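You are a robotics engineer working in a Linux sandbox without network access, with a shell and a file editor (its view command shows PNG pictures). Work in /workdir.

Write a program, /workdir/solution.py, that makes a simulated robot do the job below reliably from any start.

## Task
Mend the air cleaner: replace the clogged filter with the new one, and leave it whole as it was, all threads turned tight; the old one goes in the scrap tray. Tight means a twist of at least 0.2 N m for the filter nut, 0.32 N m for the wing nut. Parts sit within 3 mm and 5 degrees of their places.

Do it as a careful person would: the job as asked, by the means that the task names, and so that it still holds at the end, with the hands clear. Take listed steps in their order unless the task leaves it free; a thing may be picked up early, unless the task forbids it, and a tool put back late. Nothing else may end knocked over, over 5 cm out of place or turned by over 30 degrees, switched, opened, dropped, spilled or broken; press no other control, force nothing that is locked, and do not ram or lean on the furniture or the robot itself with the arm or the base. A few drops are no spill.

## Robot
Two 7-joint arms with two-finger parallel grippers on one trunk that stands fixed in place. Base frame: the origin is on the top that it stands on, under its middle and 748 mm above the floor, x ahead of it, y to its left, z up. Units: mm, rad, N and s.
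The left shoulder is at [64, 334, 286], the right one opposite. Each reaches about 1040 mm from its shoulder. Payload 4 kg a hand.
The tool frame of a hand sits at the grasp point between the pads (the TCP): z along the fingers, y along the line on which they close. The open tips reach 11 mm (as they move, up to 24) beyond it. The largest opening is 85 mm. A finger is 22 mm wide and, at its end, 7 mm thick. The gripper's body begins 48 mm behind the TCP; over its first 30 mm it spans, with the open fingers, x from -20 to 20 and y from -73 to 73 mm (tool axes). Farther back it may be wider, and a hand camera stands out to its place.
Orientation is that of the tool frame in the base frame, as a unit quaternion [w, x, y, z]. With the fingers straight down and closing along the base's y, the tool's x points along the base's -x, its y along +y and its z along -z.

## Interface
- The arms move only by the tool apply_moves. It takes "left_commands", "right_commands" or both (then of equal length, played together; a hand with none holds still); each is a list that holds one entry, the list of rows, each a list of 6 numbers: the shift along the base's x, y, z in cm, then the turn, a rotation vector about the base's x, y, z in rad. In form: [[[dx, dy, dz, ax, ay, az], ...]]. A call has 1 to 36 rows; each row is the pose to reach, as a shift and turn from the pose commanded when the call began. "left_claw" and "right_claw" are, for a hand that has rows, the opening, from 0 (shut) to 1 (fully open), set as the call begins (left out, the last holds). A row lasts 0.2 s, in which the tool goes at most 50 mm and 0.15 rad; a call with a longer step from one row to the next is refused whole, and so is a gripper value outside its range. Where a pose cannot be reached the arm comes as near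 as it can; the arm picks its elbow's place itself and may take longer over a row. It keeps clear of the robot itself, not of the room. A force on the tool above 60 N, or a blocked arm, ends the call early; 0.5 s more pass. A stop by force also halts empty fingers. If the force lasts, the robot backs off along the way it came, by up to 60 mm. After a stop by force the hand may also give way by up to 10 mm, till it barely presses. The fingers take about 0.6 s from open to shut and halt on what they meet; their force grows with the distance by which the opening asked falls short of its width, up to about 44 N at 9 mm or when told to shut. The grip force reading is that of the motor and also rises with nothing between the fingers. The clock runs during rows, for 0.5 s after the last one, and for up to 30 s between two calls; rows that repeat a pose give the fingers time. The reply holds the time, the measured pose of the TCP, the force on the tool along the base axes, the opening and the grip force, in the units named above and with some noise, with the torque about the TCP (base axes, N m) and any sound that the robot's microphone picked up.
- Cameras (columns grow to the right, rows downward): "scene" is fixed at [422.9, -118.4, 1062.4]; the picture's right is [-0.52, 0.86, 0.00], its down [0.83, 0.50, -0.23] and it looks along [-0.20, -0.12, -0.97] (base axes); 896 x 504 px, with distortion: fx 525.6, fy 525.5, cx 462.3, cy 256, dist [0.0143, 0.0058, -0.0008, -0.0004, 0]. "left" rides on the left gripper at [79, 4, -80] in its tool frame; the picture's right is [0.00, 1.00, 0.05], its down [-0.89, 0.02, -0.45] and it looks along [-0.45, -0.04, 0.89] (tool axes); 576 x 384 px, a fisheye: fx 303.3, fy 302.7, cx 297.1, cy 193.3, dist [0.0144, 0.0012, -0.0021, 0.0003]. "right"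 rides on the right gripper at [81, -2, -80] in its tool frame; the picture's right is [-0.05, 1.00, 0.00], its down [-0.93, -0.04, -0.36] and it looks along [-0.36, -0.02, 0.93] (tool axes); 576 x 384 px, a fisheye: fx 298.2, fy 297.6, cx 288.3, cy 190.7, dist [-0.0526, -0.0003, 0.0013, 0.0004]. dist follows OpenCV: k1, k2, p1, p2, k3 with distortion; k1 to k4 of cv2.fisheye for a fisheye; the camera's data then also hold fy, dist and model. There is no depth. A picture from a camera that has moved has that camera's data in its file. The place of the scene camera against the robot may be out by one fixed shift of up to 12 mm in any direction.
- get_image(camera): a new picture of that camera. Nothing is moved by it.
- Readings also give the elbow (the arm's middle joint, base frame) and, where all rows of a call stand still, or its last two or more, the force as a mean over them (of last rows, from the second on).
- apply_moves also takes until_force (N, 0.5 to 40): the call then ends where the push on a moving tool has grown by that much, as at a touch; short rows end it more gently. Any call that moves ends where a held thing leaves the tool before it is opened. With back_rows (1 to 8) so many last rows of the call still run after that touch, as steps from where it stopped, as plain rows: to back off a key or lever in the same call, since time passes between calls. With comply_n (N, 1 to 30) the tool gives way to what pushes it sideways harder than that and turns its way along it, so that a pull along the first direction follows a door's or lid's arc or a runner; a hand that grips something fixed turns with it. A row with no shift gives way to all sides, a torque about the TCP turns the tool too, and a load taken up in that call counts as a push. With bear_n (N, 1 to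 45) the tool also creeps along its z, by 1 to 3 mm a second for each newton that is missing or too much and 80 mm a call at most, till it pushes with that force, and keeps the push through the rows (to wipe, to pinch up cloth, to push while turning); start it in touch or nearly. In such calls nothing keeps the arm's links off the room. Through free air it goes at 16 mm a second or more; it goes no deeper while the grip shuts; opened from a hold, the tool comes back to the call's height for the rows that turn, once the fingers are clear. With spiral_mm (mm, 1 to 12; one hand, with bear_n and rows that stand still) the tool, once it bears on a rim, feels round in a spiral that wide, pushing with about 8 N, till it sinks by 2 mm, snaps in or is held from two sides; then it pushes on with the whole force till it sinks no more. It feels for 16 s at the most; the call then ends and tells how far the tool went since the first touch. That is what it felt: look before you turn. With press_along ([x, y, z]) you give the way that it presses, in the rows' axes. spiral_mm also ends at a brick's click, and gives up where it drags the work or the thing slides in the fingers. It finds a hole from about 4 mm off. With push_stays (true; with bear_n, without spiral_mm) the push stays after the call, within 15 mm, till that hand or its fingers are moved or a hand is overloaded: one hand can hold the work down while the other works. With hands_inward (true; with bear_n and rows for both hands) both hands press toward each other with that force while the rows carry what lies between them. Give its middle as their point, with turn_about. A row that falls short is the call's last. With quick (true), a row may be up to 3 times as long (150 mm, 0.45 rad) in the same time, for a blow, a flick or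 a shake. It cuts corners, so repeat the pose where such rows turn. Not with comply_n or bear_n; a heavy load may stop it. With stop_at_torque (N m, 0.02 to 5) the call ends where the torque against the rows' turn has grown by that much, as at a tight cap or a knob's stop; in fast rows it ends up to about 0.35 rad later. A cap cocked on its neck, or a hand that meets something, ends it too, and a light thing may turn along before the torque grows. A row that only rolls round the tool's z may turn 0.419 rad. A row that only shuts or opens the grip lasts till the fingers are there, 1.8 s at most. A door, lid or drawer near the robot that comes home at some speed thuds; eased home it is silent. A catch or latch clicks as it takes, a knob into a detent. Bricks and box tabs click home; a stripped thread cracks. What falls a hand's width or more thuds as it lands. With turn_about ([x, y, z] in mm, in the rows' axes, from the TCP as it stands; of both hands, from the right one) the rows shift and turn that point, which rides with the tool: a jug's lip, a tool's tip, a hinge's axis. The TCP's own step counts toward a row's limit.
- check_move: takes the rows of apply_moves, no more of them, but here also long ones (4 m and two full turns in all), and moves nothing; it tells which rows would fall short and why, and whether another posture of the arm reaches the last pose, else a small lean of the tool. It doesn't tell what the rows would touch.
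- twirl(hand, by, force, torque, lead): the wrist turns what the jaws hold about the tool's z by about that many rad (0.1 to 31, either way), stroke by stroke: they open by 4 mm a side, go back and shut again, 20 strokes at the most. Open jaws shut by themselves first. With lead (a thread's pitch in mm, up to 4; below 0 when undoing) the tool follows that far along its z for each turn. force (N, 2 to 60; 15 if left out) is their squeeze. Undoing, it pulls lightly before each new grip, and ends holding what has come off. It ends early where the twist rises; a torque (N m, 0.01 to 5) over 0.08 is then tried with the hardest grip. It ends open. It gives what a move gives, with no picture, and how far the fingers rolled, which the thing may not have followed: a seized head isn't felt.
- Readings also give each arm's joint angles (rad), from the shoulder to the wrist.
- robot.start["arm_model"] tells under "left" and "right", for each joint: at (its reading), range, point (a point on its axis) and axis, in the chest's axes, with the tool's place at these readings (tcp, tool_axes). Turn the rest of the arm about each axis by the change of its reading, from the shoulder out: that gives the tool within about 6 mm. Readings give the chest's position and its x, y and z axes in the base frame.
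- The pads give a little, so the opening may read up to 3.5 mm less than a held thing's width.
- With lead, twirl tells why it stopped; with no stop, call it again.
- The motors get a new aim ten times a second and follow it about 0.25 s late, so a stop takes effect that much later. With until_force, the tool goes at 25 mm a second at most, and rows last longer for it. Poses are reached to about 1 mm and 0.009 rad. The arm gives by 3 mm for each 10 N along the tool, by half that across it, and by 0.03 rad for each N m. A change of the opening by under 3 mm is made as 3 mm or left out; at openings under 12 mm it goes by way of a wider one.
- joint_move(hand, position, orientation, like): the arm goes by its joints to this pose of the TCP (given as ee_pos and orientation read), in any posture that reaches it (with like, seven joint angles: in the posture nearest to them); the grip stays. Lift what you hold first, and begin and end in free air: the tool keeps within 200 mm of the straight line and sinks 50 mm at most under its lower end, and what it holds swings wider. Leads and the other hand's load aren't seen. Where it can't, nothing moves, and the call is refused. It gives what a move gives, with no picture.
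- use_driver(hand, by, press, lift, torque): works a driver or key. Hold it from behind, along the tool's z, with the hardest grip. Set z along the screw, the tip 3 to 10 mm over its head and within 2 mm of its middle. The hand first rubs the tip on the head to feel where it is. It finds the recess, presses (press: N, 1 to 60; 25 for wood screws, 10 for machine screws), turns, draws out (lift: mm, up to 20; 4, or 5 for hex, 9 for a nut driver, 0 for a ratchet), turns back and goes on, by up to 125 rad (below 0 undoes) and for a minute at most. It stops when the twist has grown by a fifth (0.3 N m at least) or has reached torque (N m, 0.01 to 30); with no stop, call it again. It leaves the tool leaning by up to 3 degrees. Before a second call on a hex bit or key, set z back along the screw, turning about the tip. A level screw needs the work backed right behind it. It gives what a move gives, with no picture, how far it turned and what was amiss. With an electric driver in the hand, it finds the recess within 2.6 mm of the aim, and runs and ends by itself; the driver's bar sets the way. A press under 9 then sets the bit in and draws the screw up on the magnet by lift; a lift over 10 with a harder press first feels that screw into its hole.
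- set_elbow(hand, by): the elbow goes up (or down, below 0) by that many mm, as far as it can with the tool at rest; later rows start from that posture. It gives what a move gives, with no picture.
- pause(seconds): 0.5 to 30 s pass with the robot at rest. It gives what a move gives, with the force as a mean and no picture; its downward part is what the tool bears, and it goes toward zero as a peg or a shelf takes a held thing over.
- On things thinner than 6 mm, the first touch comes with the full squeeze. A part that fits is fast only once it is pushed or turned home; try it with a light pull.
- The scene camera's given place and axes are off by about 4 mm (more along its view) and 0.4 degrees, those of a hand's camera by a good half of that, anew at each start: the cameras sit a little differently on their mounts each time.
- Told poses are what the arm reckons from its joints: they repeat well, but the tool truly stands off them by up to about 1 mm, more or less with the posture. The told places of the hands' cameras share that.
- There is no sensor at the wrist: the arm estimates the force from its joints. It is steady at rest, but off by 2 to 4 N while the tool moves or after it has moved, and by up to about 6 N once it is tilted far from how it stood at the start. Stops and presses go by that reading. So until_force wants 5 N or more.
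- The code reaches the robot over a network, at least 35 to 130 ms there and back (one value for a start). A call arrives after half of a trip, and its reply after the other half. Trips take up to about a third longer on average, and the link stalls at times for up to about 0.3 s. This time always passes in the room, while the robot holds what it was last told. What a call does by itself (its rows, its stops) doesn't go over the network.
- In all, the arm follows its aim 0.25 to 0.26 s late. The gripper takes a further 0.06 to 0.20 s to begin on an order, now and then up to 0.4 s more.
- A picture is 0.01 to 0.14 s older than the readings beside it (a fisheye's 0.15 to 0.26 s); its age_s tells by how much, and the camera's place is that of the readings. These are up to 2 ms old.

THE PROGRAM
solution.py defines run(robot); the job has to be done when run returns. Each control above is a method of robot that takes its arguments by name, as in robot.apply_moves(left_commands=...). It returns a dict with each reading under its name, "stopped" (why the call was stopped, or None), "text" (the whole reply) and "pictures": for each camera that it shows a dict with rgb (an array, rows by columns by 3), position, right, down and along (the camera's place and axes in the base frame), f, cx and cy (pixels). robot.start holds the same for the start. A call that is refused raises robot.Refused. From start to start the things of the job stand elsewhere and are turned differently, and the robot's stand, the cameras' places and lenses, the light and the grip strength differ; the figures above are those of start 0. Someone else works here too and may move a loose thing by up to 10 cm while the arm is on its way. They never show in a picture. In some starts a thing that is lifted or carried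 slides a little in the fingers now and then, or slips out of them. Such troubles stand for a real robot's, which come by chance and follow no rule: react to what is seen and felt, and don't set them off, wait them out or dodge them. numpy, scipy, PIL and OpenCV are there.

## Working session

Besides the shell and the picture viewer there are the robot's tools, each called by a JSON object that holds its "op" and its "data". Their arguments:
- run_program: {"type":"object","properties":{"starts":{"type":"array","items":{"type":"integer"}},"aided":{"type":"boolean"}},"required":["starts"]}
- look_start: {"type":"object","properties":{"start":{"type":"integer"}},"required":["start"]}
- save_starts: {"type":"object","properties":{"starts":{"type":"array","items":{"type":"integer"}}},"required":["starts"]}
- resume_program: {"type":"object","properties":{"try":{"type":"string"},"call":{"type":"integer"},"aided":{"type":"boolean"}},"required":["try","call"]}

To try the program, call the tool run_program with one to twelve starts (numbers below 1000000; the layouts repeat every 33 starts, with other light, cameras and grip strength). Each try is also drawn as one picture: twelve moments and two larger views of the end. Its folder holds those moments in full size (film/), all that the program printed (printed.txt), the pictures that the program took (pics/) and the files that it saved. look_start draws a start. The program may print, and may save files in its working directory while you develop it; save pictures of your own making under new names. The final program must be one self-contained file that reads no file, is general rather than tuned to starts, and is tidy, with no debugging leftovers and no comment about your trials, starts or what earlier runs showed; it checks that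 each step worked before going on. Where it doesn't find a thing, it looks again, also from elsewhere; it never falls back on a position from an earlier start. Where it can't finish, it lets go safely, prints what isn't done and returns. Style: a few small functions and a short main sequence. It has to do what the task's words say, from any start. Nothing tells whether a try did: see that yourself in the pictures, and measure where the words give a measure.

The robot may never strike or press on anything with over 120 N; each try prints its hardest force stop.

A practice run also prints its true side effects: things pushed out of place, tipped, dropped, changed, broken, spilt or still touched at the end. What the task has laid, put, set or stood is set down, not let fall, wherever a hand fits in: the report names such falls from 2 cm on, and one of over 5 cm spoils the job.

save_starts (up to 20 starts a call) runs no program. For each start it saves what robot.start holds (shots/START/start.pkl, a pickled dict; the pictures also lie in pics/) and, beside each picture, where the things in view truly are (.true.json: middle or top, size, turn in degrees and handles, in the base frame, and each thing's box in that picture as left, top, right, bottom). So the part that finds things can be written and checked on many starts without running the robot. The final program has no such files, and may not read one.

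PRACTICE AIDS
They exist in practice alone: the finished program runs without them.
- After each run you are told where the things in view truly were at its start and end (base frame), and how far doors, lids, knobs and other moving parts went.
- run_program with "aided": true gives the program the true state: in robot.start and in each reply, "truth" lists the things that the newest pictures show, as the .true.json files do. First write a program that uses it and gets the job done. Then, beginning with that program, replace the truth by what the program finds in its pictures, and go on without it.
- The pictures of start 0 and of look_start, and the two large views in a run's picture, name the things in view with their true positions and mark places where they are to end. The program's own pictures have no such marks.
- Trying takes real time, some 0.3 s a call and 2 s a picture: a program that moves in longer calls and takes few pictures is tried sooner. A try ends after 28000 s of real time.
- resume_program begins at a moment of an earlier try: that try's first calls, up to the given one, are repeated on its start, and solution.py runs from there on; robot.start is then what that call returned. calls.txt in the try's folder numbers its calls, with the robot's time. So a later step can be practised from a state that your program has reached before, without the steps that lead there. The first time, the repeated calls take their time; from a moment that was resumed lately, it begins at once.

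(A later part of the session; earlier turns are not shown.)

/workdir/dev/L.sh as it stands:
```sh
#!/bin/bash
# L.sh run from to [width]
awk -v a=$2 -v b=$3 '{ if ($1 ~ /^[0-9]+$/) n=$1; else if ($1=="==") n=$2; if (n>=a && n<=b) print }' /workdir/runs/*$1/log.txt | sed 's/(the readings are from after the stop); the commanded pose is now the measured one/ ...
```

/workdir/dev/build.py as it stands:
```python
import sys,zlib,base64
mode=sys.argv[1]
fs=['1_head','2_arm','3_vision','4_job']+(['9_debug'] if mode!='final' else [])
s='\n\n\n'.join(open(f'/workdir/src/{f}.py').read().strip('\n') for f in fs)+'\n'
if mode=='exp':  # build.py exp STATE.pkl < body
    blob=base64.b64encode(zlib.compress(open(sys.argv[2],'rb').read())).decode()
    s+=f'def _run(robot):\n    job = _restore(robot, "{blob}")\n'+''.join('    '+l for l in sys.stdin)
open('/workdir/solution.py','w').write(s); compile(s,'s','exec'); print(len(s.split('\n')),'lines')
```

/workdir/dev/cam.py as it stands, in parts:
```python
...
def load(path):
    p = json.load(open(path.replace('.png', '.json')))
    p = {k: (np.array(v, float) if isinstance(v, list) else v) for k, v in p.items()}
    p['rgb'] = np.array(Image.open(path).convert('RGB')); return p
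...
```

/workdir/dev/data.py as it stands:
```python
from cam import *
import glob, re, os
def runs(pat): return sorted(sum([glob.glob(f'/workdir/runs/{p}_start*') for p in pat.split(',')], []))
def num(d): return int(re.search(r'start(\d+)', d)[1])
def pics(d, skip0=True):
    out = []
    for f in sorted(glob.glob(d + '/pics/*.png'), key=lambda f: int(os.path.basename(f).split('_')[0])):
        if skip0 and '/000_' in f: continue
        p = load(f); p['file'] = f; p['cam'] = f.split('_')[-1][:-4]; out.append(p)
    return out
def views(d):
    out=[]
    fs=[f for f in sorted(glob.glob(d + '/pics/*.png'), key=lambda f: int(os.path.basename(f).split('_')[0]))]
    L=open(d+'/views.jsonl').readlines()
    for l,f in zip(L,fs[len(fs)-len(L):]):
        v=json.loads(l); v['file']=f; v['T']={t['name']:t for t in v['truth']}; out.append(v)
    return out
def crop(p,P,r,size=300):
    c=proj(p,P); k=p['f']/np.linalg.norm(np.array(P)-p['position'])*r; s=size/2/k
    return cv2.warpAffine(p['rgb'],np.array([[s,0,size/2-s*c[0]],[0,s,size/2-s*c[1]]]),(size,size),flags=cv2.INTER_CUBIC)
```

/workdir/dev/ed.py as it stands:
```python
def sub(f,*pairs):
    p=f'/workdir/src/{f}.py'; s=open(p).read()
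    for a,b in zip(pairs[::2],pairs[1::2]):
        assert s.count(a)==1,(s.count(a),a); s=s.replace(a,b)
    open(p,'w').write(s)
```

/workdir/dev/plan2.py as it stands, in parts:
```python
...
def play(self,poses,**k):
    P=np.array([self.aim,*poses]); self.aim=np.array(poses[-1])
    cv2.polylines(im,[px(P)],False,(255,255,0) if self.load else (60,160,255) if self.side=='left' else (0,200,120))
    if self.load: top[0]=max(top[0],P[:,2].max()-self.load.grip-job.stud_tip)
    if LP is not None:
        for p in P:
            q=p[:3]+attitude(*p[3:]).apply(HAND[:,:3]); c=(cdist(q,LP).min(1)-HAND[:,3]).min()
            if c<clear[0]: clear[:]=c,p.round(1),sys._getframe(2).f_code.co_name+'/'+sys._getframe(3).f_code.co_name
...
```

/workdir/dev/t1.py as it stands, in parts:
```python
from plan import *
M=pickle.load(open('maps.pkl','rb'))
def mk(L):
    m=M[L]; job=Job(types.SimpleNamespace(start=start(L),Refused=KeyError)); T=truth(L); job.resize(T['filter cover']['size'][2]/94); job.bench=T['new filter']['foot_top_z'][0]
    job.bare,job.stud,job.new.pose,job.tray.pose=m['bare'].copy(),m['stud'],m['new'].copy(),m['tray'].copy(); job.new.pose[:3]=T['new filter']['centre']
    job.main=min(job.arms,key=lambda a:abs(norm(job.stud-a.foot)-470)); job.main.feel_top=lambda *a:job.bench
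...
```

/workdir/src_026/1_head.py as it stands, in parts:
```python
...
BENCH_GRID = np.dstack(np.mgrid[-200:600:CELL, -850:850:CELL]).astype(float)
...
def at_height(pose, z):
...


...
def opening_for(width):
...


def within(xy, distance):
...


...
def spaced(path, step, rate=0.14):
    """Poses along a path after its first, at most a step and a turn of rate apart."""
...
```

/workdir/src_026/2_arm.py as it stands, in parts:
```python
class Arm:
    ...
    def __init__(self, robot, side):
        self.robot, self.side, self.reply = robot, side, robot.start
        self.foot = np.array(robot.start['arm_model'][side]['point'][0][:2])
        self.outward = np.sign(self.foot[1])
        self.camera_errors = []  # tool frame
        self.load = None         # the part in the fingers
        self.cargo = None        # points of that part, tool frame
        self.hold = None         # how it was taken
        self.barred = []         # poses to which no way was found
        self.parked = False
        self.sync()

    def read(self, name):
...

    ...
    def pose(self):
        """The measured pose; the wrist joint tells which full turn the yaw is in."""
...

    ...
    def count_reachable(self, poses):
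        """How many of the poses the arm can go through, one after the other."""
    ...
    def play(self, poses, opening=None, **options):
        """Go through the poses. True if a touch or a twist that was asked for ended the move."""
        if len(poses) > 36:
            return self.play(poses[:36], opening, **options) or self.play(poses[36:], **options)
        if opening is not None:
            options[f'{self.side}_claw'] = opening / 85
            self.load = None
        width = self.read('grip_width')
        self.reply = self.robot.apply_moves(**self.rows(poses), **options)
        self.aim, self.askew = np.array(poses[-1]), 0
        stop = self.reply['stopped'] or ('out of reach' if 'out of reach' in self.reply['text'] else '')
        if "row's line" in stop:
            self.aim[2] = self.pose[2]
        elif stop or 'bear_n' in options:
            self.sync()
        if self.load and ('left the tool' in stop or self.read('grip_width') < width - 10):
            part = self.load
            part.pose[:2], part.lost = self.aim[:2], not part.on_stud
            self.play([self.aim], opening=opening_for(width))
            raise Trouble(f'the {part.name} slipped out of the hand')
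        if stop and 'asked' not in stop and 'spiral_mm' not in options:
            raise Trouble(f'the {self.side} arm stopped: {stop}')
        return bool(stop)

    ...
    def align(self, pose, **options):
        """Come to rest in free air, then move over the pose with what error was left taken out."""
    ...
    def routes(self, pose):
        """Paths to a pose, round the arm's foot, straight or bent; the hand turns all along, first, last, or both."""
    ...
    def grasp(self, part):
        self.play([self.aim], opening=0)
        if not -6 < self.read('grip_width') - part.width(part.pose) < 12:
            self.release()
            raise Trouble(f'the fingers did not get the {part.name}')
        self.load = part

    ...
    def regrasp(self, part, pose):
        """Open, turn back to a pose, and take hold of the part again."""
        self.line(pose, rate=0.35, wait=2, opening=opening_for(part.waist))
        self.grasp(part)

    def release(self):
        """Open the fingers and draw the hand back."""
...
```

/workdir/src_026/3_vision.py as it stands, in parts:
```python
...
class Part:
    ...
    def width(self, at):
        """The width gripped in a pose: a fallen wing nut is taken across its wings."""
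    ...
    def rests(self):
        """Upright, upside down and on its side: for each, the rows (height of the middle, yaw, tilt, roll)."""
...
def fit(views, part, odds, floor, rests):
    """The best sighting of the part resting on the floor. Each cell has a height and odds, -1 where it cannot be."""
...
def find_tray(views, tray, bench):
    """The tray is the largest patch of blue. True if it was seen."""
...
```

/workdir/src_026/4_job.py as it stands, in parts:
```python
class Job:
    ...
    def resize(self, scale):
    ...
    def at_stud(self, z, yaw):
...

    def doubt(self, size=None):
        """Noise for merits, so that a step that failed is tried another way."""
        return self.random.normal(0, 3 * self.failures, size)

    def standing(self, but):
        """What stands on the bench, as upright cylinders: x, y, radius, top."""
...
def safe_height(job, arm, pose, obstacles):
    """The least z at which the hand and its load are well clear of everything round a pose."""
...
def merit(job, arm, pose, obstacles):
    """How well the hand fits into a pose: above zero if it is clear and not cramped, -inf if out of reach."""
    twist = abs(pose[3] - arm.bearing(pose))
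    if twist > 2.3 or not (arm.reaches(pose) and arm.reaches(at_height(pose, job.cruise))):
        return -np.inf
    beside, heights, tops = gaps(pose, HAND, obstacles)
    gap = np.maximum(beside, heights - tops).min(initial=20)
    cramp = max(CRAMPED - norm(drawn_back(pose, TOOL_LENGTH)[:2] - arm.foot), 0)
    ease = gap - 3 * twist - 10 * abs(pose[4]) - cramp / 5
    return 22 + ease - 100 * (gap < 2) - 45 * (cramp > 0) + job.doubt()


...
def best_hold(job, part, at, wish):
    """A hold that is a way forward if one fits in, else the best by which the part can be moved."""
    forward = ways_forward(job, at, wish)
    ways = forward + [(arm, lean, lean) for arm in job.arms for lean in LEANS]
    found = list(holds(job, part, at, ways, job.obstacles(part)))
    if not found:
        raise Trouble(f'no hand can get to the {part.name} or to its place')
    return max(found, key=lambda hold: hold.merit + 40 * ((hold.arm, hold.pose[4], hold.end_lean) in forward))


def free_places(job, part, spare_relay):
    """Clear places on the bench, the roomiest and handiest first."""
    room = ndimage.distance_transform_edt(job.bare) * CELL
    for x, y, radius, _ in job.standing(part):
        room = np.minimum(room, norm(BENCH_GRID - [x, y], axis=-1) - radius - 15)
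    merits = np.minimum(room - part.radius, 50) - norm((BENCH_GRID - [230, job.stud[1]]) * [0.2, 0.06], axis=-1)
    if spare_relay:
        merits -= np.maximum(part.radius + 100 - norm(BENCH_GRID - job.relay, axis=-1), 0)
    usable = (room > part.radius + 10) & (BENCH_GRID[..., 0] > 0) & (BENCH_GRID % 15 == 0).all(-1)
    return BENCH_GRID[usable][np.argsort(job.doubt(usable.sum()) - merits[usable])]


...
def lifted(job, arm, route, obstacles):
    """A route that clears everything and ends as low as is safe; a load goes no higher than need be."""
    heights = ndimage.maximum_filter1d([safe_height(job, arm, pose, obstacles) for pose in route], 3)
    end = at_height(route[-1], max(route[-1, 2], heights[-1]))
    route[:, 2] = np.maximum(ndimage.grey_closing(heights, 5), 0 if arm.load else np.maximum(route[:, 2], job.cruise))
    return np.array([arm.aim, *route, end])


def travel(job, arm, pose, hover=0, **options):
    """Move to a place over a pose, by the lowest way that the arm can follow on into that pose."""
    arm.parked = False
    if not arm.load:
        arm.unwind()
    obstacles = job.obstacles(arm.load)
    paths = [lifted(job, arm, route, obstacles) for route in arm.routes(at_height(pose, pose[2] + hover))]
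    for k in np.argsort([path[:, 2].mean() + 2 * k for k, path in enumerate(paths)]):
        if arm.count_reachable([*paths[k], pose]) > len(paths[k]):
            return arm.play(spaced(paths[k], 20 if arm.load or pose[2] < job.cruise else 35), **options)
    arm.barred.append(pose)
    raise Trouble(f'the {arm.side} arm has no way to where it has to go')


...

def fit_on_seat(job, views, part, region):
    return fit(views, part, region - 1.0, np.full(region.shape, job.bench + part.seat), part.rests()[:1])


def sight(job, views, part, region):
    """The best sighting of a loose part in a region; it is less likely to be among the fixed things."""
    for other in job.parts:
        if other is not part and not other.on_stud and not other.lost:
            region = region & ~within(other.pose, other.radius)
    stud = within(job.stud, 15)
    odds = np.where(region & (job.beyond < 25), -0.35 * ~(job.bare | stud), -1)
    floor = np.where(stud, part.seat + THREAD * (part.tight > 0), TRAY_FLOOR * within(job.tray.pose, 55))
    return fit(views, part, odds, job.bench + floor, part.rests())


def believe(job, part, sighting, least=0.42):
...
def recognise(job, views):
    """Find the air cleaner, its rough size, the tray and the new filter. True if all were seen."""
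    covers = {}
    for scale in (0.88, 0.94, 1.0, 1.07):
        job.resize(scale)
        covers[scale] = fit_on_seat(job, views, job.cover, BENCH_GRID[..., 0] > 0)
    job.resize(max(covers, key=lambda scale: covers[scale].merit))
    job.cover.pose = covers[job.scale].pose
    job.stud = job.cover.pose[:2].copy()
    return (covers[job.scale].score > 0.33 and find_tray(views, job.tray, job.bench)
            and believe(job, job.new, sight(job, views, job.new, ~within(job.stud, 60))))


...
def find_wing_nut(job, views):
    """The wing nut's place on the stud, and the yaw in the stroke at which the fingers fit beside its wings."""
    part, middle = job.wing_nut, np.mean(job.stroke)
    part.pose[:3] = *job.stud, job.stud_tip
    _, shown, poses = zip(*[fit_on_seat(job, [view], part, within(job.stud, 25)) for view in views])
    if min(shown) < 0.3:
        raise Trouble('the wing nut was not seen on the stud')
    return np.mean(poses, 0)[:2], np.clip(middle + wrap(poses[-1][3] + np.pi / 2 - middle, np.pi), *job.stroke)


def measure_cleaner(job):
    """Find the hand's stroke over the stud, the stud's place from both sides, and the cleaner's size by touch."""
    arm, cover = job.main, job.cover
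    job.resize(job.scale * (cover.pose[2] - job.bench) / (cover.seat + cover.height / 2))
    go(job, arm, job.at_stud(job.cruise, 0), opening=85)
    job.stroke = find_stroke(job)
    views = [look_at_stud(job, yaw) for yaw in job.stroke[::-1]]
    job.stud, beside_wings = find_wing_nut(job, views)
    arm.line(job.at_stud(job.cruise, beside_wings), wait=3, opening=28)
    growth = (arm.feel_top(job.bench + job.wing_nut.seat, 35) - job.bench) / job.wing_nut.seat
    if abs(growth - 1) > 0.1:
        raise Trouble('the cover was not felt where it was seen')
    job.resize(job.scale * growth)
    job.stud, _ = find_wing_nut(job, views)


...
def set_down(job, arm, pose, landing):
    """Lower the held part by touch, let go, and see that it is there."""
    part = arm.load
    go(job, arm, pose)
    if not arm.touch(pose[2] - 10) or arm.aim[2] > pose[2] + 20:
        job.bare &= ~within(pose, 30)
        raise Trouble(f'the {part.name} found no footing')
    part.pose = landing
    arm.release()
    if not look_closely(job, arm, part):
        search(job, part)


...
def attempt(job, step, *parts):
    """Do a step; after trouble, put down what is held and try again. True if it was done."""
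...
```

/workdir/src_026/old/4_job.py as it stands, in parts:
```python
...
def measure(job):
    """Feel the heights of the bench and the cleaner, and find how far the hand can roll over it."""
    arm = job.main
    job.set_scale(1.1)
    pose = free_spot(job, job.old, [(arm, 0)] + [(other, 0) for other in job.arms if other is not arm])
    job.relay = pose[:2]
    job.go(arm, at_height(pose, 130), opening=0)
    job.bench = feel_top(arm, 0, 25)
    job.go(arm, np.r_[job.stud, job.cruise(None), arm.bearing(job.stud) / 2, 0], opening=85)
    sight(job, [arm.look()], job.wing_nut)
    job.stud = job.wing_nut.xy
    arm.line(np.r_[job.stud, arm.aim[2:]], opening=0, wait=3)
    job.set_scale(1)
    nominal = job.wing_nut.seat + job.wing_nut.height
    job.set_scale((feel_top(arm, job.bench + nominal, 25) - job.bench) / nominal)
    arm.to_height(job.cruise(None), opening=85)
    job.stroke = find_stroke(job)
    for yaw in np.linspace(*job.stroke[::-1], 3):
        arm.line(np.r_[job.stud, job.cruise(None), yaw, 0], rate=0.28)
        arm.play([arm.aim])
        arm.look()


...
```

```bash
cd /workdir/dev && python - <<'E'
from ed import sub
sub('4_job',
"""    return 22 + ease - 100 * (gap < 2) - 45 * (cramp > 0) + job.doubt()
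""","""    return 22 + ease - 100 * (gap < 2) - 45 * (cramp > 0)
""",
"""    return max(found, key=lambda hold: hold.merit + 40 * ((hold.arm, hold.pose[4], hold.end_lean) in forward))
""","""    merits = [hold.merit + 40 * ((hold.arm, hold.pose[4], hold.end_lean) in forward) for hold in found]
    return found[np.argmax(merits + job.doubt(len(found)))]
""",
"""    def doubt(self, size=None):
        \"\"\"Noise for merits, so that a step that failed is tried another way.\"\"\"
        return self.random.normal(0, 3 * self.failures, size)
""","""    def doubt(self, count):
        \"\"\"Noise for merits, so that a step that failed is tried another way.\"\"\"
        return self.random.normal(0, 2 * self.failures, count)
""",
"""    for x, y, radius, _ in job.standing(part):
        room = np.minimum(room, norm(BENCH_GRID - [x, y], axis=-1) - radius - 15)
""","""    for x, y, radius, top in job.standing(part):
        room = np.minimum(room, norm(BENCH_GRID - [x, y], axis=-1) - radius - 10 - top / 15)
""",
'''    """A route that clears everything and ends as low as is safe; a load goes no higher than need be."""
    heights = ndimage.maximum_filter1d([safe_height(job, arm, pose, obstacles) for pose in route], 3)
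    end = at_height(route[-1], max(route[-1, 2], heights[-1]))
    route[:, 2] = np.maximum(ndimage.grey_closing(heights, 5), 0 if arm.load else np.maximum(route[:, 2], job.cruise))
    return np.array([arm.aim, *route, end])
''','''    """Two paths along a route that clear everything: one high up, one no higher than need be."""
    heights = ndimage.maximum_filter1d([safe_height(job, arm, pose, obstacles) for pose in route], 3)
    end = at_height(route[-1], max(route[-1, 2], heights[-1]))
    low = ndimage.grey_closing(heights, 5)
    high = np.maximum(low, np.maximum(route[:, 2], job.cruise))
    return [np.array([arm.aim, *map(at_height, route, levels), end]) for levels in (high, low)]
''',
'''    """Move to a place over a pose, by the lowest way that the arm can follow on into that pose."""
''','''    """Move to a place over a pose, by a way that the arm can follow on into that pose. A load is kept low."""
''',
'''    paths = [lifted(job, arm, route, obstacles) for route in arm.routes(at_height(pose, pose[2] + hover))]
    for k in np.argsort([path[:, 2].mean() + 2 * k for k, path in enumerate(paths)]):
        if arm.count_reachable([*paths[k], pose]) > len(paths[k]):
            return arm.play(spaced(paths[k], 20 if arm.load or pose[2] < job.cruise else 35), **options)
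''','''    high, low = zip(*[lifted(job, arm, route, obstacles) for route in arm.routes(at_height(pose, pose[2] + hover))])
    for paths in [low] if arm.load else [high, low]:
        for k in np.argsort([path[:, 2].mean() + 2 * k for k, path in enumerate(paths)]):
            if arm.count_reachable([*paths[k], pose]) > len(paths[k]):
                return arm.play(spaced(paths[k], 20 if paths is low or pose[2] < job.cruise else 35), **options)
''',
'''def fit_on_seat(job, views, part, region):
    return fit(views, part, region - 1.0, np.full(region.shape, job.bench + part.seat), part.rests()[:1])
''','''def fit_on_seat(job, views, part, region):
    part.pose[2] = job.bench + part.seat
    return fit(views, part, region - 1.0, np.full(region.shape, part.pose[2]), part.rests()[:1])


def size_by(job, views, part, scales, region):
    """Place and size the air cleaner so that a part on its seat shows best. True if enough of it showed."""
    sightings = {}
    for scale in scales:
        job.resize(scale)
        sightings[scale] = fit_on_seat(job, views, part, region)
    job.resize(max(scales, key=lambda scale: sightings[scale].merit))
    job.stud = sightings[job.scale].pose[:2]
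    return sightings[job.scale].score > 0.33
''',
'''    covers = {}
    for scale in (0.88, 0.94, 1.0, 1.07):
        job.resize(scale)
        covers[scale] = fit_on_seat(job, views, job.cover, BENCH_GRID[..., 0] > 0)
    job.resize(max(covers, key=lambda scale: covers[scale].merit))
    job.cover.pose = covers[job.scale].pose
    job.stud = job.cover.pose[:2].copy()
    return (covers[job.scale].score > 0.33 and find_tray(views, job.tray, job.bench)
''','''    return (size_by(job, views, job.cover, (0.88, 0.94, 1.0, 1.07), BENCH_GRID[..., 0] > 0)
            and find_tray(views, job.tray, job.bench)
''',
'''    part, middle = job.wing_nut, np.mean(job.stroke)
    part.pose[:3] = *job.stud, job.stud_tip
    _, shown, poses = zip(*[fit_on_seat(job, [view], part, within(job.stud, 25)) for view in views])
''','''    middle = np.mean(job.stroke)
    _, shown, poses = zip(*[fit_on_seat(job, [view], job.wing_nut, within(job.stud, 25)) for view in views])
''',
'''    arm, cover = job.main, job.cover
    job.resize(job.scale * (cover.pose[2] - job.bench) / (cover.seat + cover.height / 2))
''','''    arm = job.main
''',
'''    job.stud, beside_wings = find_wing_nut(job, views)
''','''    size_by(job, views, job.wing_nut, np.arange(0.86, 1.15, 0.02), within(job.stud, 25))
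    job.stud, beside_wings = find_wing_nut(job, views)
''',
'''    arm.release()
    across_wings = part.winged * np.copysign(np.pi / 2, np.mean(job.stroke) - arm.aim[3])
    arm.align(job.at_stud(top, arm.aim[3] + across_wings), opening=14)
''','''    yaw = arm.aim[3]
    if part.winged and arm.read('grip_width') < 30:
        yaw = np.clip(yaw + np.copysign(np.pi / 2, np.mean(job.stroke) - yaw), *job.stroke)  # across the wings
    arm.release()
    arm.align(job.at_stud(top, yaw), opening=14)
''')
sub('2_arm',
"""        width = self.read('grip_width')
        self.reply""","""        self.reply""",
"""self.read('grip_width') < width - 10):""","""self.read('grip_width') < self.load.waist - 6):""",
"""opening=opening_for(width))""","""opening=opening_for(part.waist))""",
"""        if not -6 < self.read('grip_width') - part.width(part.pose) < 12:""","""        if not -6 < self.read('grip_width') - part.waist < (30 if part.winged else 12):""")
E
python plan2.py
```

```text
0 True l clo:r0.0/41 new:r0.2/39 new:l0.0/42 fil:l0.0/26 fil:l0.0/42 win:l0.0/41 | high 72 clear 999 9s
1 True l clo:r0.2/39 new:l0.6/36 new:l0.0/42 fil:l0.0/27 fil:l0.0/42 win:l0.0/42 | high 12 clear 32 [337.5 204.4 202.2  -0.3   0. ] park/go 8s
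2 True l new:r0.0/42 new:l0.0/42 fil:l0.0/42 fil:l0.0/42 win:l0.0/38 | high 35 clear 27 [323.5 186.8 189.6   0.    0. ] go/set_down 7s
3 True r clo:l0.0/42 new:r-0.4/21 new:r0.0/42 fil:r0.0/42 fil:r0.0/42 win:r0.0/41 | high 12 clear 29 [363.4 301.1 245.5  -0.9   0. ] go/pick 8s
4 True r clo:l0.0/42 new:r0.0/40 fil:r0.0/40 fil:r0.0/42 win:r0.0/41 | high 12 clear 27 [362.4 292.4 233.5  -1.    0. ] go/pick 7s
5 True r clo:l0.0/42 new:l0.4/25 new:r0.0/42 fil:r0.0/41 fil:r0.0/41 win:r0.0/33 | high 76 clear 10 [362.9 363.5 271.    0.1   0. ] park/go 9s
7 True r new:r0.0/40 fil:r0.0/42 fil:r0.0/42 win:r0.0/42 | high 12 clear 51 7s
9 True l clo:r0.0/42 new:r0.0/41 new:l0.0/42 fil:l0.0/42 fil:l0.0/42 win:l0.0/39 | high 12 clear 999 8s
11 True l clo:r0.0/42 new:l0.0/25 fil:l0.0/41 fil:l0.0/42 win:l0.0/42 | high 12 clear 999 7s
12 True l clo:r0.0/42 new:l0.0/42 fil:l0.0/42 fil:l0.0/42 win:l0.0/41 | high 12 clear 999 7s
13 True r clo:l0.4/34 new:l0.0/42 new:r0.0/42 fil:r0.0/37 fil:r0.0/42 win:r0.0/41 | high 12 clear 999 6s
16 True r clo:l0.0/42 new:r0.0/42 fil:r0.0/40 fil:r0.0/42 win:r0.0/41 | high 12 clear 999 7s
17 True r clo:l0.0/42 new:r-0.2/40 new:r0.0/42 fil:r0.0/37 fil:r0.0/42 win:r0.0/42 | high 12 clear 27 [ 303.4 -159.2  176.5   -1.2    0. ] go/back 7s
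18 True r clo:l0.2/40 new:r0.0/42 fil:r0.0/41 fil:r0.0/42 win:r0.0/42 | high 12 clear 999 7s
21 True r clo:r-0.4/34 new:r0.6/36 new:r0.0/42 fil:r0.0/40 fil:r0.0/42 win:r0.0/41 | high 12 clear 999 6s
22 True l clo:l-0.4/35 new:r0.0/42 new:l0.0/42 fil:l0.0/29 fil:l0.0/42 win:l0.0/36 | high 185 clear 14 [ 195.  -240.    24.    -0.7    0. ] pick/fetch 7s
23 True r new:l0.4/38 new:r0.0/42 fil:r0.0/26 fil:r0.0/42 win:r0.0/30 | high 97 clear 26 [390.   30.   80.3  -0.8   0. ] go/back 7s
27 True r clo:l0.0/42 new:l0.4/37 new:r0.0/41 fil:r0.0/26 fil:r0.0/42 win:r0.0/37 | high 52 clear 11 [180.  150.   25.    0.9   0. ] pick/fetch 7s
30 True l clo:l-0.2/36 new:r0.0/41 new:l0.0/42 fil:l0.0/30 fil:l0.0/42 win:l0.0/41 | high 12 clear 17 [ 380.  -326.4  263.     0.     0. ] go/overlook 7s
31 True r clo:l0.0/42 new:r0.0/41 fil:r0.0/40 fil:r0.0/42 win:r0.0/42 | high 12 clear 37 [364.4 310.5 221.8  -0.    0. ] go/pick 6s
```

View /workdir/pics/z.png

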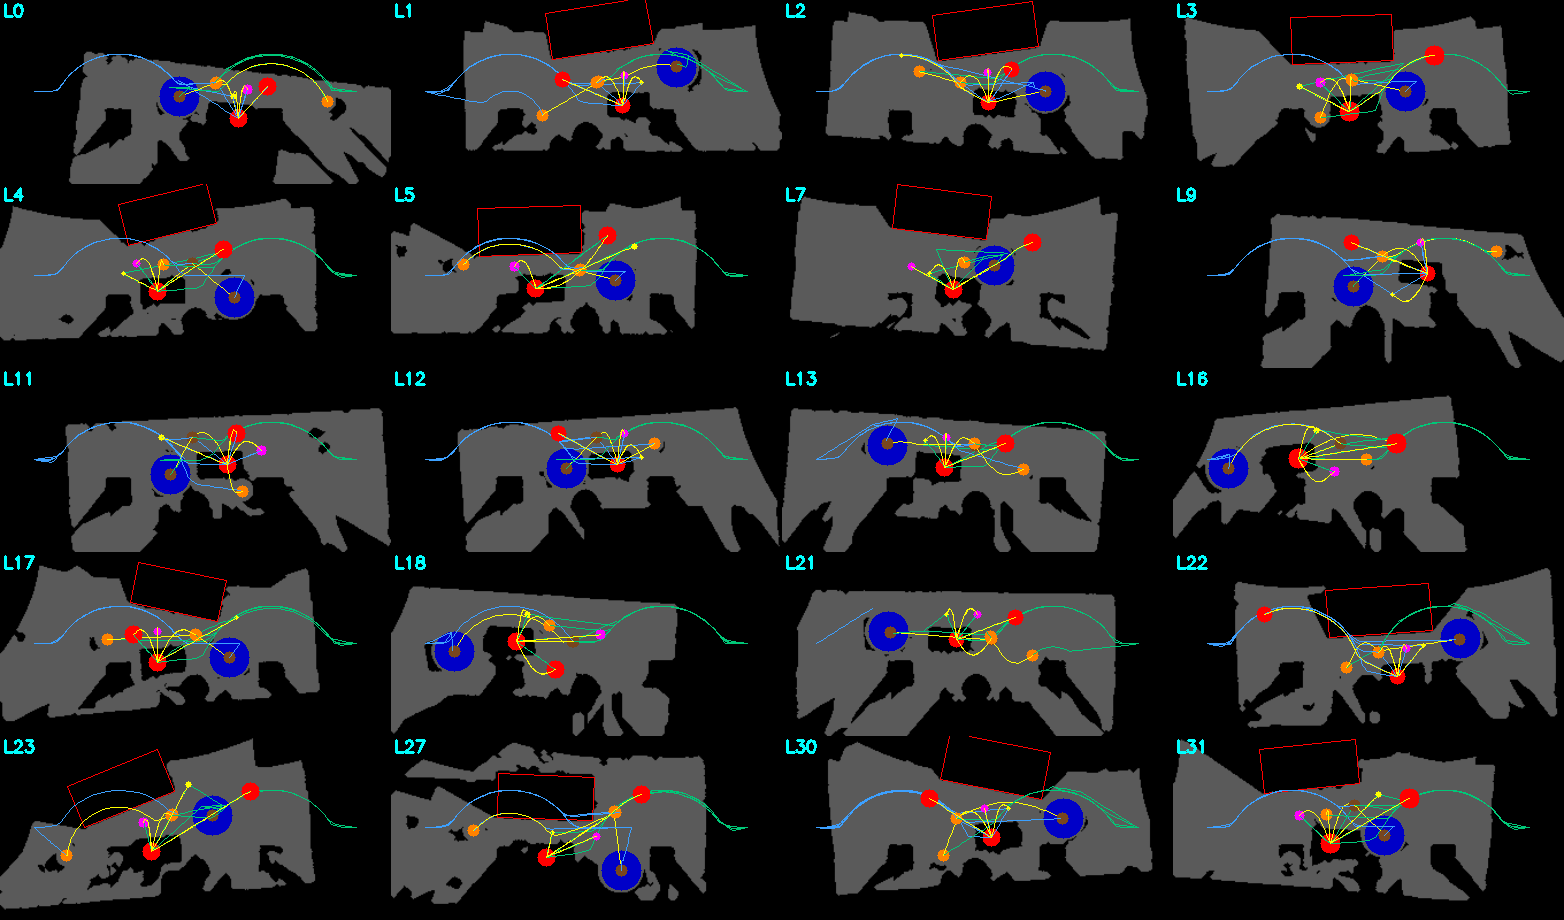

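```bash
cd /workdir && ls runs/024_start162/*.pkl && grep '^==' runs/024_start162/log.txt | head -12 && python dev/build.py exp runs/024_start162/state_321.pkl <<'E'
job.nut.lost=True; job.nut.on_stud=False; job.nut.pose[:2]=230,-120
attempt(job, put_on, job.nut)
E
```

```text
runs/024_start162/state_0.pkl
runs/024_start162/state_113.pkl
runs/024_start162/state_128.pkl
runs/024_start162/state_188.pkl
runs/024_start162/state_20.pkl
runs/024_start162/state_245.pkl
runs/024_start162/state_27.pkl
runs/024_start162/state_321.pkl
runs/024_start162/state_41.pkl
runs/024_start162/state_836.pkl
== 0 survey bench=0.0 scale=1.000 stud=0.0 0.0 0.00
== 20 feel_bench bench=0.0 scale=0.940 stud=158.3 -61.2 0.00
== 27 measure_cleaner bench=-8.5 scale=0.940 stud=158.3 -61.2 0.00
== 41 put_aside wing nut bench=-8.5 scale=0.979 stud=155.5 -66.0 -2.90 0.25
== 113 put_aside filter cover bench=-8.5 scale=0.979 stud=155.1 -66.1 -2.90 0.25
== 128 put_aside filter nut bench=-8.5 scale=0.979 stud=155.1 -66.1 -2.90 0.25
== 188 scrap clogged filter bench=-8.5 scale=0.979 stud=155.2 -66.1 -2.90 0.25
== 245 put_on new filter bench=-8.5 scale=0.979 stud=155.2 -66.1 -2.90 0.25
== 321 put_on filter nut bench=-8.5 scale=0.979 stud=155.2 -66.1 -2.90 0.25
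== 836 withdraw bench=-8.5 scale=0.979 stud=155.2 -66.1 -2.90 0.25
1169 lines
```

{"op": "resume_program", "data": {"try": "024_start162", "call": 321, "aided": true}}

```text
start 162: the program ran to its end; ended at 874 s after 163 calls; force stops 0; side effects: none; picture: runs/027_start162/film.png
truly, at the start (base frame, mm): new filter middle [80.0, 150.0, 21.0], turned 84.0 degrees; filter cover middle [155.0, -66.0, 84.0], turned -85.0 degrees; wing nut middle [155.0, -66.0, 140.0], turned -85.0 degrees; cleaner scrap top [239.0, -375.0, -5.0], turned -132.0 degrees; leaflet middle [470.0, -79.0, 134.0], turned -101.0 degrees; scrap tray middle [239.0, -375.0, 9.0], turned -132.0 degrees
truly, at the end (base frame, mm): new filter middle [155.0, -66.0, 68.0], turned -40.0 degrees; filter cover middle [330.0, 210.0, 37.0], turned -35.0 degrees; filter nut middle [155.0, -66.0, 105.0], turned -105.0 degrees; wing nut middle [283.0, -44.0, 1.0], turned 125.0 degrees; clogged filter middle [238.0, -376.0, 25.0], turned -1.0 degrees; cleaner scrap top [239.0, -375.0, -5.0], turned -132.0 degrees; leaflet middle [470.0, -79.0, 134.0], turned -101.0 degrees; scrap tray middle [239.0, -375.0, 9.0], turned -132.0 degrees
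19 put_on: the filter nut slipped out of the hand
75 put_on: the filter nut slipped out of the hand
94 put_on: the filter nut slipped out of the hand
END cpu 10
```

```bash
cd /workdir && dev/L.sh 027_start162 0 128 150 | grep -v -e 'overlook' -e '/align' -e 'look p='
```

```text
== 0 put_on filter nut bench=-8.5 scale=0.979 stud=155.2 -66.1 -2.90 0.25
8 FIT filter nut x2 0.41/0.90 at 247 -134 4 yaw=132 tilt=90 0s | err=0.0 2.0 -0.6 yaw=41.0 tilt=90
10 602 l pick/approach/travel p=246.6 -133.7 86.8 y=-0.84 F=-0 -1 2 Tz=0.25 w=85.3 q=1.0 0.7 -0.3 1.6 0.2 0.8 -0.5
12 FIT filter nut x1 0.54/1.08 at 244 -132 4 yaw=311 tilt=90 0s | err=-2.8 3.8 -0.6 yaw=41.0 tilt=90
15 609 l put_on/pick/touch p=244.9 -132.4 16.2 y=-0.85 F=1 -1 2 Tz=0.19 w=56.4
16 610 l put_on/pick/grasp p=244.8 -133.0 17.1 y=-0.85 F=3 -2 2 Tz=0.11 w=25.9
18 612 l stow/set_down/travel p=244.4 -133.3 89.3 y=-0.71 F=0 -2 -0 Tz=-0.01 w=0.0 q=1.1 0.7 -0.2 1.6 0.2 0.8 -0.6 stopped in row 5 (left hand): the h
19 613 l stow/set_down/travel p=244.6 -133.2 89.5 y=-0.71 F=0 -1 -0 Tz=-0.08 w=56.4 q=1.1 0.7 -0.2 1.6 0.2 0.8 -0.6
!! put_on: the filter nut slipped out of the hand
27 FIT filter nut x2 0.48/0.96 at 270 -116 4 yaw=132 tilt=90 0s | err=0.6 2.4 -0.6 yaw=41.0 tilt=90
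29 624 l pick/approach/travel p=269.6 -115.3 60.5 y=-0.83 F=0 1 0 Tz=0.13 w=85.3 q=1.0 0.7 -0.2 1.7 0.2 0.8 -0.5
31 FIT filter nut x1 0.59/1.13 at 269 -116 4 yaw=131 tilt=90 0s | err=-0.4 1.6 -0.6 yaw=41.0 tilt=90
34 629 l put_on/pick/touch p=268.5 -116.5 16.2 y=-0.85 F=1 -1 -1 Tz=0.11 w=56.4
35 630 l put_on/pick/grasp p=268.4 -116.5 16.0 y=-0.85 F=1 -1 -1 Tz=0.11 w=25.1
37 637 l stow/set_down/travel p=255.0 60.3 42.9 y=-1.34 F=1 -0 -1 Tz=-0.02 w=25.1 q=0.7 0.6 -0.3 2.2 0.5 0.4 -0.1
38 640 l stow/set_down/touch p=255.1 60.2 17.4 y=-1.34 F=0 -2 4 Tz=0.14 w=25.1 TOUCH
39 641 l stow/set_down/release p=255.1 60.2 17.3 y=-1.34 F=0 -2 3 Tz=0.14 w=56.4
40 642 l stow/set_down/release p=254.8 60.0 63.0 y=-1.34 F=2 -2 0 Tz=0.01 w=56.4
42 FIT filter nut x1 0.56/1.13 at 256 60 4 yaw=103 tilt=90 0s | err=-0.2 1.6 0.4 yaw=13.0 tilt=90
44 649 l approach/park/travel p=199.6 700.1 399.7 y=1.20 F=2 -2 -1 Tz=-0.02 w=85.3 q=-0.8 0.2 0.5 1.4 -0.1 1.6 0.1
46 657 r pick/approach/travel p=322.5 -484.1 305.2 y=1.81 l=0.60 F=-1 -1 0 Tz=0.24 w=85.3 q=-0.5 -0.1 -0.5 2.2 0.6 1.0 1.5
47 665 r pick/approach/travel p=253.1 69.6 102.8 y=1.81 l=0.60 F=-0 1 -1 Tz=0.14 w=85.3 q=1.0 1.0 -0.7 1.3 0.7 1.7 0.0
48 666 r pick/approach/travel p=253.3 68.7 63.3 y=1.81 l=0.60 F=-1 1 -1 Tz=0.21 w=85.3 q=1.0 1.1 -0.7 1.3 0.8 1.6 0.0
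50 FIT filter nut x1 0.49/0.85 at 257 58 4 yaw=108 tilt=90 0s | err=1.0 0.4 0.4 yaw=13.0 tilt=90
53 672 r put_on/pick/touch p=254.4 67.4 17.6 y=1.89 l=0.60 F=-1 1 0 Tz=0.24 w=56.4
54 673 r put_on/pick/grasp p=253.9 67.9 17.9 y=1.89 l=0.60 F=-0 1 -0 Tz=0.16 w=25.9
56 679 r stow/set_down/travel p=228.5 80.7 38.2 y=-0.45 l=-0.92 F=1 1 -1 Tz=-0.10 w=25.9 q=1.8 1.0 0.2 1.6 0.7 1.2 -2.6
57 682 r stow/set_down/touch p=228.3 80.9 14.8 y=-0.45 l=-0.92 F=-1 2 0 Tz=-0.09 w=25.9 TOUCH
58 683 r stow/set_down/release p=228.3 80.9 14.8 y=-0.45 l=-0.92 F=-1 2 -0 Tz=-0.08 w=55.9
59 684 r stow/set_down/release p=195.8 96.8 42.1 y=-0.45 l=-0.92 F=1 1 -2 Tz=-0.26 w=55.9
61 FIT filter nut x1 0.78/1.31 at 238 74 -1 yaw=0 tilt=0 0s | err=0.2 0.2 0.4 yaw=170.0 tilt=0
63 693 r approach/park/travel p=199.6 -699.7 399.4 y=-1.20 F=-0 1 -1 Tz=0.09 w=84.8 q=1.0 -0.6 1.5 1.4 0.6 1.8 -0.6
65 701 l pick/approach/travel p=277.7 117.0 199.3 y=0.11 F=1 -1 0 Tz=0.14 w=85.3 q=0.4 0.2 -0.4 2.1 0.1 0.9 -1.0
66 704 l pick/approach/travel p=238.1 74.4 62.1 y=0.03 F=0 0 1 Tz=0.08 w=85.3 q=0.7 0.5 -0.3 2.3 0.3 0.4 -1.3
68 FIT filter nut x1 0.81/1.37 at 238 74 -1 yaw=0 tilt=0 0s | err=-0.2 0.2 0.4 yaw=170.0 tilt=0
71 710 l put_on/pick/touch p=237.8 74.3 17.3 y=0.03 F=-0 -1 1 Tz=0.13 w=56.4
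72 711 l put_on/pick/grasp p=238.0 74.2 17.5 y=0.03 F=0 -1 0 Tz=0.00 w=25.7
74 713 l put_on/lower_onto_stud/travel p=269.4 12.2 47.1 y=0.12 F=2 -0 0 Tz=0.01 w=0.0 q=0.8 0.6 -0.3 2.1 0.3 0.5 -1.4 stopped in row 6 (left hand): t
75 714 l put_on/lower_onto_stud/travel p=269.4 12.3 47.0 y=0.12 F=3 0 0 Tz=0.06 w=56.4 q=0.8 0.6 -0.3 2.1 0.3 0.5 -1.4
!! put_on: the filter nut slipped out of the hand
83 FIT filter nut x2 0.43/0.87 at 273 32 4 yaw=252 tilt=90 0s | err=0.6 2.1 -0.6 yaw=168.0 tilt=90
85 725 l pick/approach/travel p=272.0 32.2 61.3 y=-1.88 F=2 -2 1 Tz=0.21 w=85.3 q=0.5 0.6 -0.6 2.1 0.6 0.6 0.3
87 FIT filter nut x1 0.60/1.12 at 273 30 4 yaw=258 tilt=90 0s | err=1.1 0.4 -0.6 yaw=168.0 tilt=90
90 731 l put_on/pick/touch p=273.5 30.3 16.0 y=-1.78 F=1 -2 1 Tz=0.10 w=56.4
91 732 l put_on/pick/grasp p=273.5 30.2 16.2 y=-1.78 F=1 -2 1 Tz=0.11 w=25.9
93 735 l stow/set_down/travel p=271.6 64.8 42.8 y=-1.08 F=1 -1 -0 Tz=-0.10 w=0.0 q=0.6 0.6 -0.4 2.2 0.5 0.4 -0.3 stopped in row 7 (left hand): the hel
94 736 l stow/set_down/travel p=271.7 65.1 43.1 y=-1.08 F=2 -1 -0 Tz=0.03 w=55.9 q=0.6 0.6 -0.4 2.2 0.5 0.4 -0.3
!! put_on: the filter nut slipped out of the hand
102 FIT filter nut x2 0.78/1.33 at 269 25 -1 yaw=0 tilt=0 0s | err=0.6 1.2 0.4 yaw=174.0 tilt=180
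104 748 l pick/approach/travel p=268.0 24.8 62.3 y=-1.57 F=0 -1 0 Tz=-0.02 w=84.8 q=0.6 0.6 -0.5 2.1 0.5 0.6 0.1
106 FIT filter nut x1 0.68/1.19 at 268 23 -1 yaw=0 tilt=0 0s | err=0.2 -1.2 0.4 yaw=174.0 tilt=180
109 754 l put_on/pick/touch p=268.4 23.1 16.7 y=-1.57 F=2 -1 -0 Tz=0.09 w=55.9
110 755 l put_on/pick/grasp p=268.6 23.3 17.2 y=-1.57 F=2 -1 0 Tz=0.17 w=25.9
112 762 l put_on/lower_onto_stud/travel p=155.5 -65.4 177.2 y=0.25 F=2 -1 -1 Tz=0.10 w=25.9 q=1.4 0.4 0.0 1.8 -0.0 0.9 -1.6
115 767 l put_on/lower_onto_stud/touch p=155.8 -66.0 128.7 y=0.25 F=2 -1 1 Tz=-0.03 w=25.9 TOUCH
116 772 l _run/put_on/start_thread p=154.6 -66.4 128.1 y=-2.90 F=3 0 3 Tz=0.00 w=25.9
117 773 l _run/put_on/start_thread p=154.6 -66.4 128.1 y=-2.90 F=0 2 1 Tz=-0.03 w=25.9
118 774 l put_on/start_thread/load_is_free p=154.6 -66.4 128.1 y=-2.90 F=2 -1 -6 Tz=-0.03 w=25.9
121 779 l put_on/screw_down/regrasp p=155.2 -66.5 127.4 y=0.25 F=2 -1 -1 Tz=0.04 w=55.9
122 781 l screw_down/regrasp/grasp p=155.2 -66.0 127.2 y=0.25 F=2 -1 -0 Tz=0.01 w=25.9
123 784 l _run/put_on/screw_down p=155.2 -66.2 126.9 y=-2.89 F=-2 2 2 Tz=0.01 w=25.9
124 788 l put_on/screw_down/regrasp p=155.6 -66.4 127.7 y=0.25 F=0 -1 0 Tz=0.11 w=55.9
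125 789 l screw_down/regrasp/grasp p=155.4 -66.3 127.7 y=0.25 F=-0 -1 -1 Tz=0.08 w=25.9
126 792 l _run/put_on/screw_down p=154.7 -66.2 127.1 y=-2.90 F=-1 2 1 Tz=0.03 w=25.9
127 797 l put_on/screw_down/regrasp p=155.7 -65.9 127.8 y=0.25 F=2 -1 0 Tz=0.14 w=55.9
128 798 l screw_down/regrasp/grasp p=155.5 -65.9 127.8 y=0.25 F=1 -1 0 Tz=0.13 w=25.9
```

```bash
cd /workdir && cat dev/t3.py && ls runs/027_start162/pics | grep png | tr '\n' ' ' && sed -n 1,40p dev/cam.py && dev/L.sh 027_start162 150 170 150
```

```text
from t1 import *
def getviews(r,ns):
    V=views('/workdir/runs/'+r); out=[]
    for v in V:
        if v['n'] in ns:
            w=View(load(v['file'])); e=Rotation.from_quat(np.roll(v['orientation'],-1)).as_euler('ZYX')
            w.eye-=camera_error(w,np.r_[v['ee_pos'],e[0],e[1]]); w.T=v['T']; out.append(w)
    return out
def overlay(w,part,pose,r=45,size=380):
    p=dict(w.picture); p['position']=w.eye; im=crop(p,pose[:3],r,size).copy(); c=proj(p,pose[:3]); k=p['f']/norm(pose[:3]-p['position'])*r; s=size/2/k
    old=part.pose; part.pose=pose
    for q in (proj(p,part.points())-c)*s+size/2: cv2.circle(im,tuple(q.astype(int).tolist()),1,(0,0,255),-1)
    part.pose=old; return im
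if __name__=='__main__':
    job=mk(30); job.resize(.979); job.bench=-8.5; W=getviews('024_start162',(184,188)); t=W[0].T['filter nut']; print(t)
    p=job.nut; fl=np.full(job.bare.shape,job.bench); ims=[]
    for rest in p.rests():
        s,po=fit(W,p,within(np.array(t['centre']),20),fl,[rest]); print(s,po); ims+=[overlay(w,p,po) for w in W]
    ims+=[crop(w.picture,t['centre'],45,380) for w in W]+[cv2.resize(w.coloured(p)*255,(380,253)) for w in W]
    W=getviews('024_start149',(176,180)); ims+=[cv2.resize(w.coloured(p)*255,(380,253)) for w in W]; print(W[0].T['filter nut'])
    sheet(ims,4)
371_left.png 375_left.png 379_left.png 391_left.png 395_left.png 399_left.png 410_left.png 419_right.png 431_right.png 438_left.png 449_left.png 453_left.png 458_left.png 469_left.png 473_left.png 477_left.png import numpy as np, cv2, json, pickle
from PIL import Image
np.set_printoptions(precision=2, suppress=True, linewidth=200)
def load(path):
    p = json.load(open(path.replace('.png', '.json')))
    p = {k: (np.array(v, float) if isinstance(v, list) else v) for k, v in p.items()}
    p['rgb'] = np.array(Image.open(path).convert('RGB')); return p
def axes(p): return np.array([p['right'], p['down'], p['along']])
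def K(p): return np.array([[p['f'], 0, p['cx']], [0, p['fy'], p['cy']], [0, 0, 1]])
def rays(p, uv):
    uv = np.array(uv, float).reshape(-1, 1, 2)
    n = cv2.fisheye.undistortPoints(uv, K(p), p['dist']) if p['model'] == 'fisheye' else cv2.undistortPoints(uv, K(p), p['dist'])
    d = np.c_[n.reshape(-1, 2), np.ones(len(n))] @ axes(p)
    return d / np.linalg.norm(d, axis=1)[:, None]
def hit(p, uv, v, ax=2):
    d = rays(p, uv); return p['position'] + d * ((v - p['position'][ax]) / d[:, ax])[:, None]
def proj(p, P):
    c = (np.array(P, float) - p['position']) @ axes(p).T
    x, y, z = c[..., 0], c[..., 1], c[..., 2]; k = p['dist']
    if p['model'] == 'fisheye':
        r = np.hypot(x, y) + 1e-9; t = np.arctan2(r, z); t2 = t * t
        s = t * (1 + t2 * (k[0] + t2 * (k[1] + t2 * (k[2] + t2 * k[3])))) / r; u, v = x * s, y * s
    else:
        x, y = x / z, y / z; r2 = x * x + y * y; s = 1 + r2 * (k[0] + r2 * (k[1] + r2 * k[4]))
        u = x * s + 2 * k[2] * x * y + k[3] * (r2 + 2 * x * x); v = y * s + k[2] * (r2 + 2 * y * y) + 2 * k[3] * x * y
    return np.stack([p['f'] * u + p['cx'], p['fy'] * v + p['cy']], -1)
def start(s): return pickle.load(open(f'/workdir/shots/{s}/start.pkl', 'rb'))
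def truth(s):
    th = {}
    for c in ('scene', 'left', 'right'):
        for t in json.load(open(f'/workdir/shots/{s}/pics/000_{c}.true.json'))['things']: th[t['name']] = t
    return th
def sheet(ims, cols, out='/workdir/pics/z.png', labels=None, scale=1):
    ims = [np.array(Image.open(i).convert('RGB')) if isinstance(i, str) else i for i in ims]
    ims = [np.dstack([i] * 3) if i.ndim == 2 else i for i in ims]
    if scale != 1: ims = [cv2.resize(i, None, fx=scale, fy=scale, interpolation=cv2.INTER_CUBIC if scale > 1 else cv2.INTER_AREA) for i in ims]
    h = max(i.shape[0] for i in ims); w = max(i.shape[1] for i in ims)
    S = np.zeros((h * -(-len(ims) // cols), w * cols, 3), np.uint8)
    for k, i in enumerate(ims):
        y, x = k // cols * h, k % cols * w
150 860 l _run/put_on/screw_down p=155.6 -66.1 127.6 y=0.06 F=2 -1 1 Tz=-0.51 w=25.7 TORQUE
151 860 l _run/put_on/screw_down p=156.3 -66.1 127.6 y=-0.02 F=2 -1 1 Tz=0.72 w=25.7
152 861 l _run/put_on/screw_down p=156.3 -66.3 127.5 y=-0.14 F=3 -3 -1 Tz=0.74 w=25.9
153 862 l _run/put_on/screw_down p=156.1 -66.4 127.5 y=-0.26 F=2 -2 0 Tz=0.55 w=26.5
154 863 l _run/put_on/screw_down p=155.8 -66.4 127.5 y=-0.40 F=2 -1 2 Tz=0.29 w=25.9
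155 864 l _run/put_on/screw_down p=155.1 -66.2 127.7 y=-0.51 F=-0 -4 1 Tz=0.40 w=25.7
156 865 l _run/put_on/screw_down p=155.6 -66.5 127.7 y=-0.61 F=1 -5 1 Tz=0.77 w=25.9
157 866 l _run/put_on/release p=155.6 -66.5 127.7 y=-0.61 F=1 -0 1 Tz=-0.07 w=55.9
158 868 l _run/put_on/release p=155.6 -65.5 172.7 y=-0.63 F=0 -2 2 Tz=0.07 w=55.9
159 869 l _run/put_on/align p=155.6 -65.5 172.6 y=-0.63 F=0 -2 2 Tz=0.07 w=14.9
160 870 l _run/put_on/align p=155.3 -66.6 172.7 y=-0.67 F=1 -2 0 Tz=0.03 w=14.9
161 871 l _run/put_on/feel_top p=155.2 -65.9 151.8 y=-0.66 F=2 -1 -0 Tz=0.09 w=14.9
162 872 l put_on/feel_top/touch p=155.1 -65.6 136.5 y=-0.67 F=1 -0 0 Tz=0.12 w=14.3 TOUCH
163 874 l _run/put_on/feel_top p=155.6 -65.9 166.3 y=-0.67 F=1 -1 -1 Tz=0.02 w=14.9
```

```bash
cd /workdir/dev && cat data.py t1.py | head -70; cut -c1-90 ../runs/027_start162/views.jsonl
```

```text
from cam import *
import glob, re, os
def runs(pat): return sorted(sum([glob.glob(f'/workdir/runs/{p}_start*') for p in pat.split(',')], []))
def num(d): return int(re.search(r'start(\d+)', d)[1])
def pics(d, skip0=True):
    out = []
    for f in sorted(glob.glob(d + '/pics/*.png'), key=lambda f: int(os.path.basename(f).split('_')[0])):
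        if skip0 and '/000_' in f: continue
        p = load(f); p['file'] = f; p['cam'] = f.split('_')[-1][:-4]; out.append(p)
    return out
def views(d):
    out=[]
    fs=[f for f in sorted(glob.glob(d + '/pics/*.png'), key=lambda f: int(os.path.basename(f).split('_')[0]))]
    L=open(d+'/views.jsonl').readlines()
    for l,f in zip(L,fs[len(fs)-len(L):]):
        v=json.loads(l); v['file']=f; v['T']={t['name']:t for t in v['truth']}; out.append(v)
    return out
def crop(p,P,r,size=300):
    c=proj(p,P); k=p['f']/np.linalg.norm(np.array(P)-p['position'])*r; s=size/2/k
    return cv2.warpAffine(p['rgb'],np.array([[s,0,size/2-s*c[0]],[0,s,size/2-s*c[1]]]),(size,size),flags=cv2.INTER_CUBIC)
from plan import *
M=pickle.load(open('maps.pkl','rb'))
def mk(L):
    m=M[L]; job=Job(types.SimpleNamespace(start=start(L),Refused=KeyError)); T=truth(L); job.resize(T['filter cover']['size'][2]/94); job.bench=T['new filter']['foot_top_z'][0]
    job.bare,job.stud,job.new.pose,job.tray.pose=m['bare'].copy(),m['stud'],m['new'].copy(),m['tray'].copy(); job.new.pose[:3]=T['new filter']['centre']
    job.main=min(job.arms,key=lambda a:abs(norm(job.stud-a.foot)-470)); job.main.feel_top=lambda *a:job.bench
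    return job
if __name__=='__main__':
  for L in (11,3,17):
    job=mk(L); p=job.new
    H=sorted(holds(job,p,p.pose,[(a,l,l) for a in job.arms for l in LEANS],job.obstacles(p)),key=lambda h:-h.merit)
    print(L,job.main.side,len(H),[(h.arm.side[0],round(h.merit),round(h.pose[3],1).item(),h.pose[4].item()) for h in H[:22]])
{"n": 4, "cam": "left", "where": "look_round/overlook/look", "part": "filter nut", "truth"
{"n": 8, "cam": "left", "where": "look_round/overlook/look", "part": "filter nut", "truth"
{"n": 12, "cam": "left", "where": "approach/look_closely/look", "part": "filter nut", "tru
{"n": 23, "cam": "left", "where": "look_round/overlook/look", "part": "filter nut", "truth
{"n": 27, "cam": "left", "where": "look_round/overlook/look", "part": "filter nut", "truth
{"n": 31, "cam": "left", "where": "approach/look_closely/look", "part": "filter nut", "tru
{"n": 42, "cam": "left", "where": "set_down/look_closely/look", "part": "filter nut", "tru
{"n": 50, "cam": "right", "where": "approach/look_closely/look", "part": "filter nut", "tr
{"n": 61, "cam": "right", "where": "set_down/look_closely/look", "part": "filter nut", "tr
{"n": 68, "cam": "left", "where": "approach/look_closely/look", "part": "filter nut", "tru
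{"n": 79, "cam": "left", "where": "look_round/overlook/look", "part": "filter nut", "truth
{"n": 83, "cam": "left", "where": "look_round/overlook/look", "part": "filter nut", "truth
{"n": 87, "cam": "left", "where": "approach/look_closely/look", "part": "filter nut", "tru
{"n": 98, "cam": "left", "where": "look_round/overlook/look", "part": "filter nut", "truth
{"n": 102, "cam": "left", "where": "look_round/overlook/look", "part": "filter nut", "trut
{"n": 106, "cam": "left", "where": "approach/look_closely/look", "part": "filter nut", "tr
```

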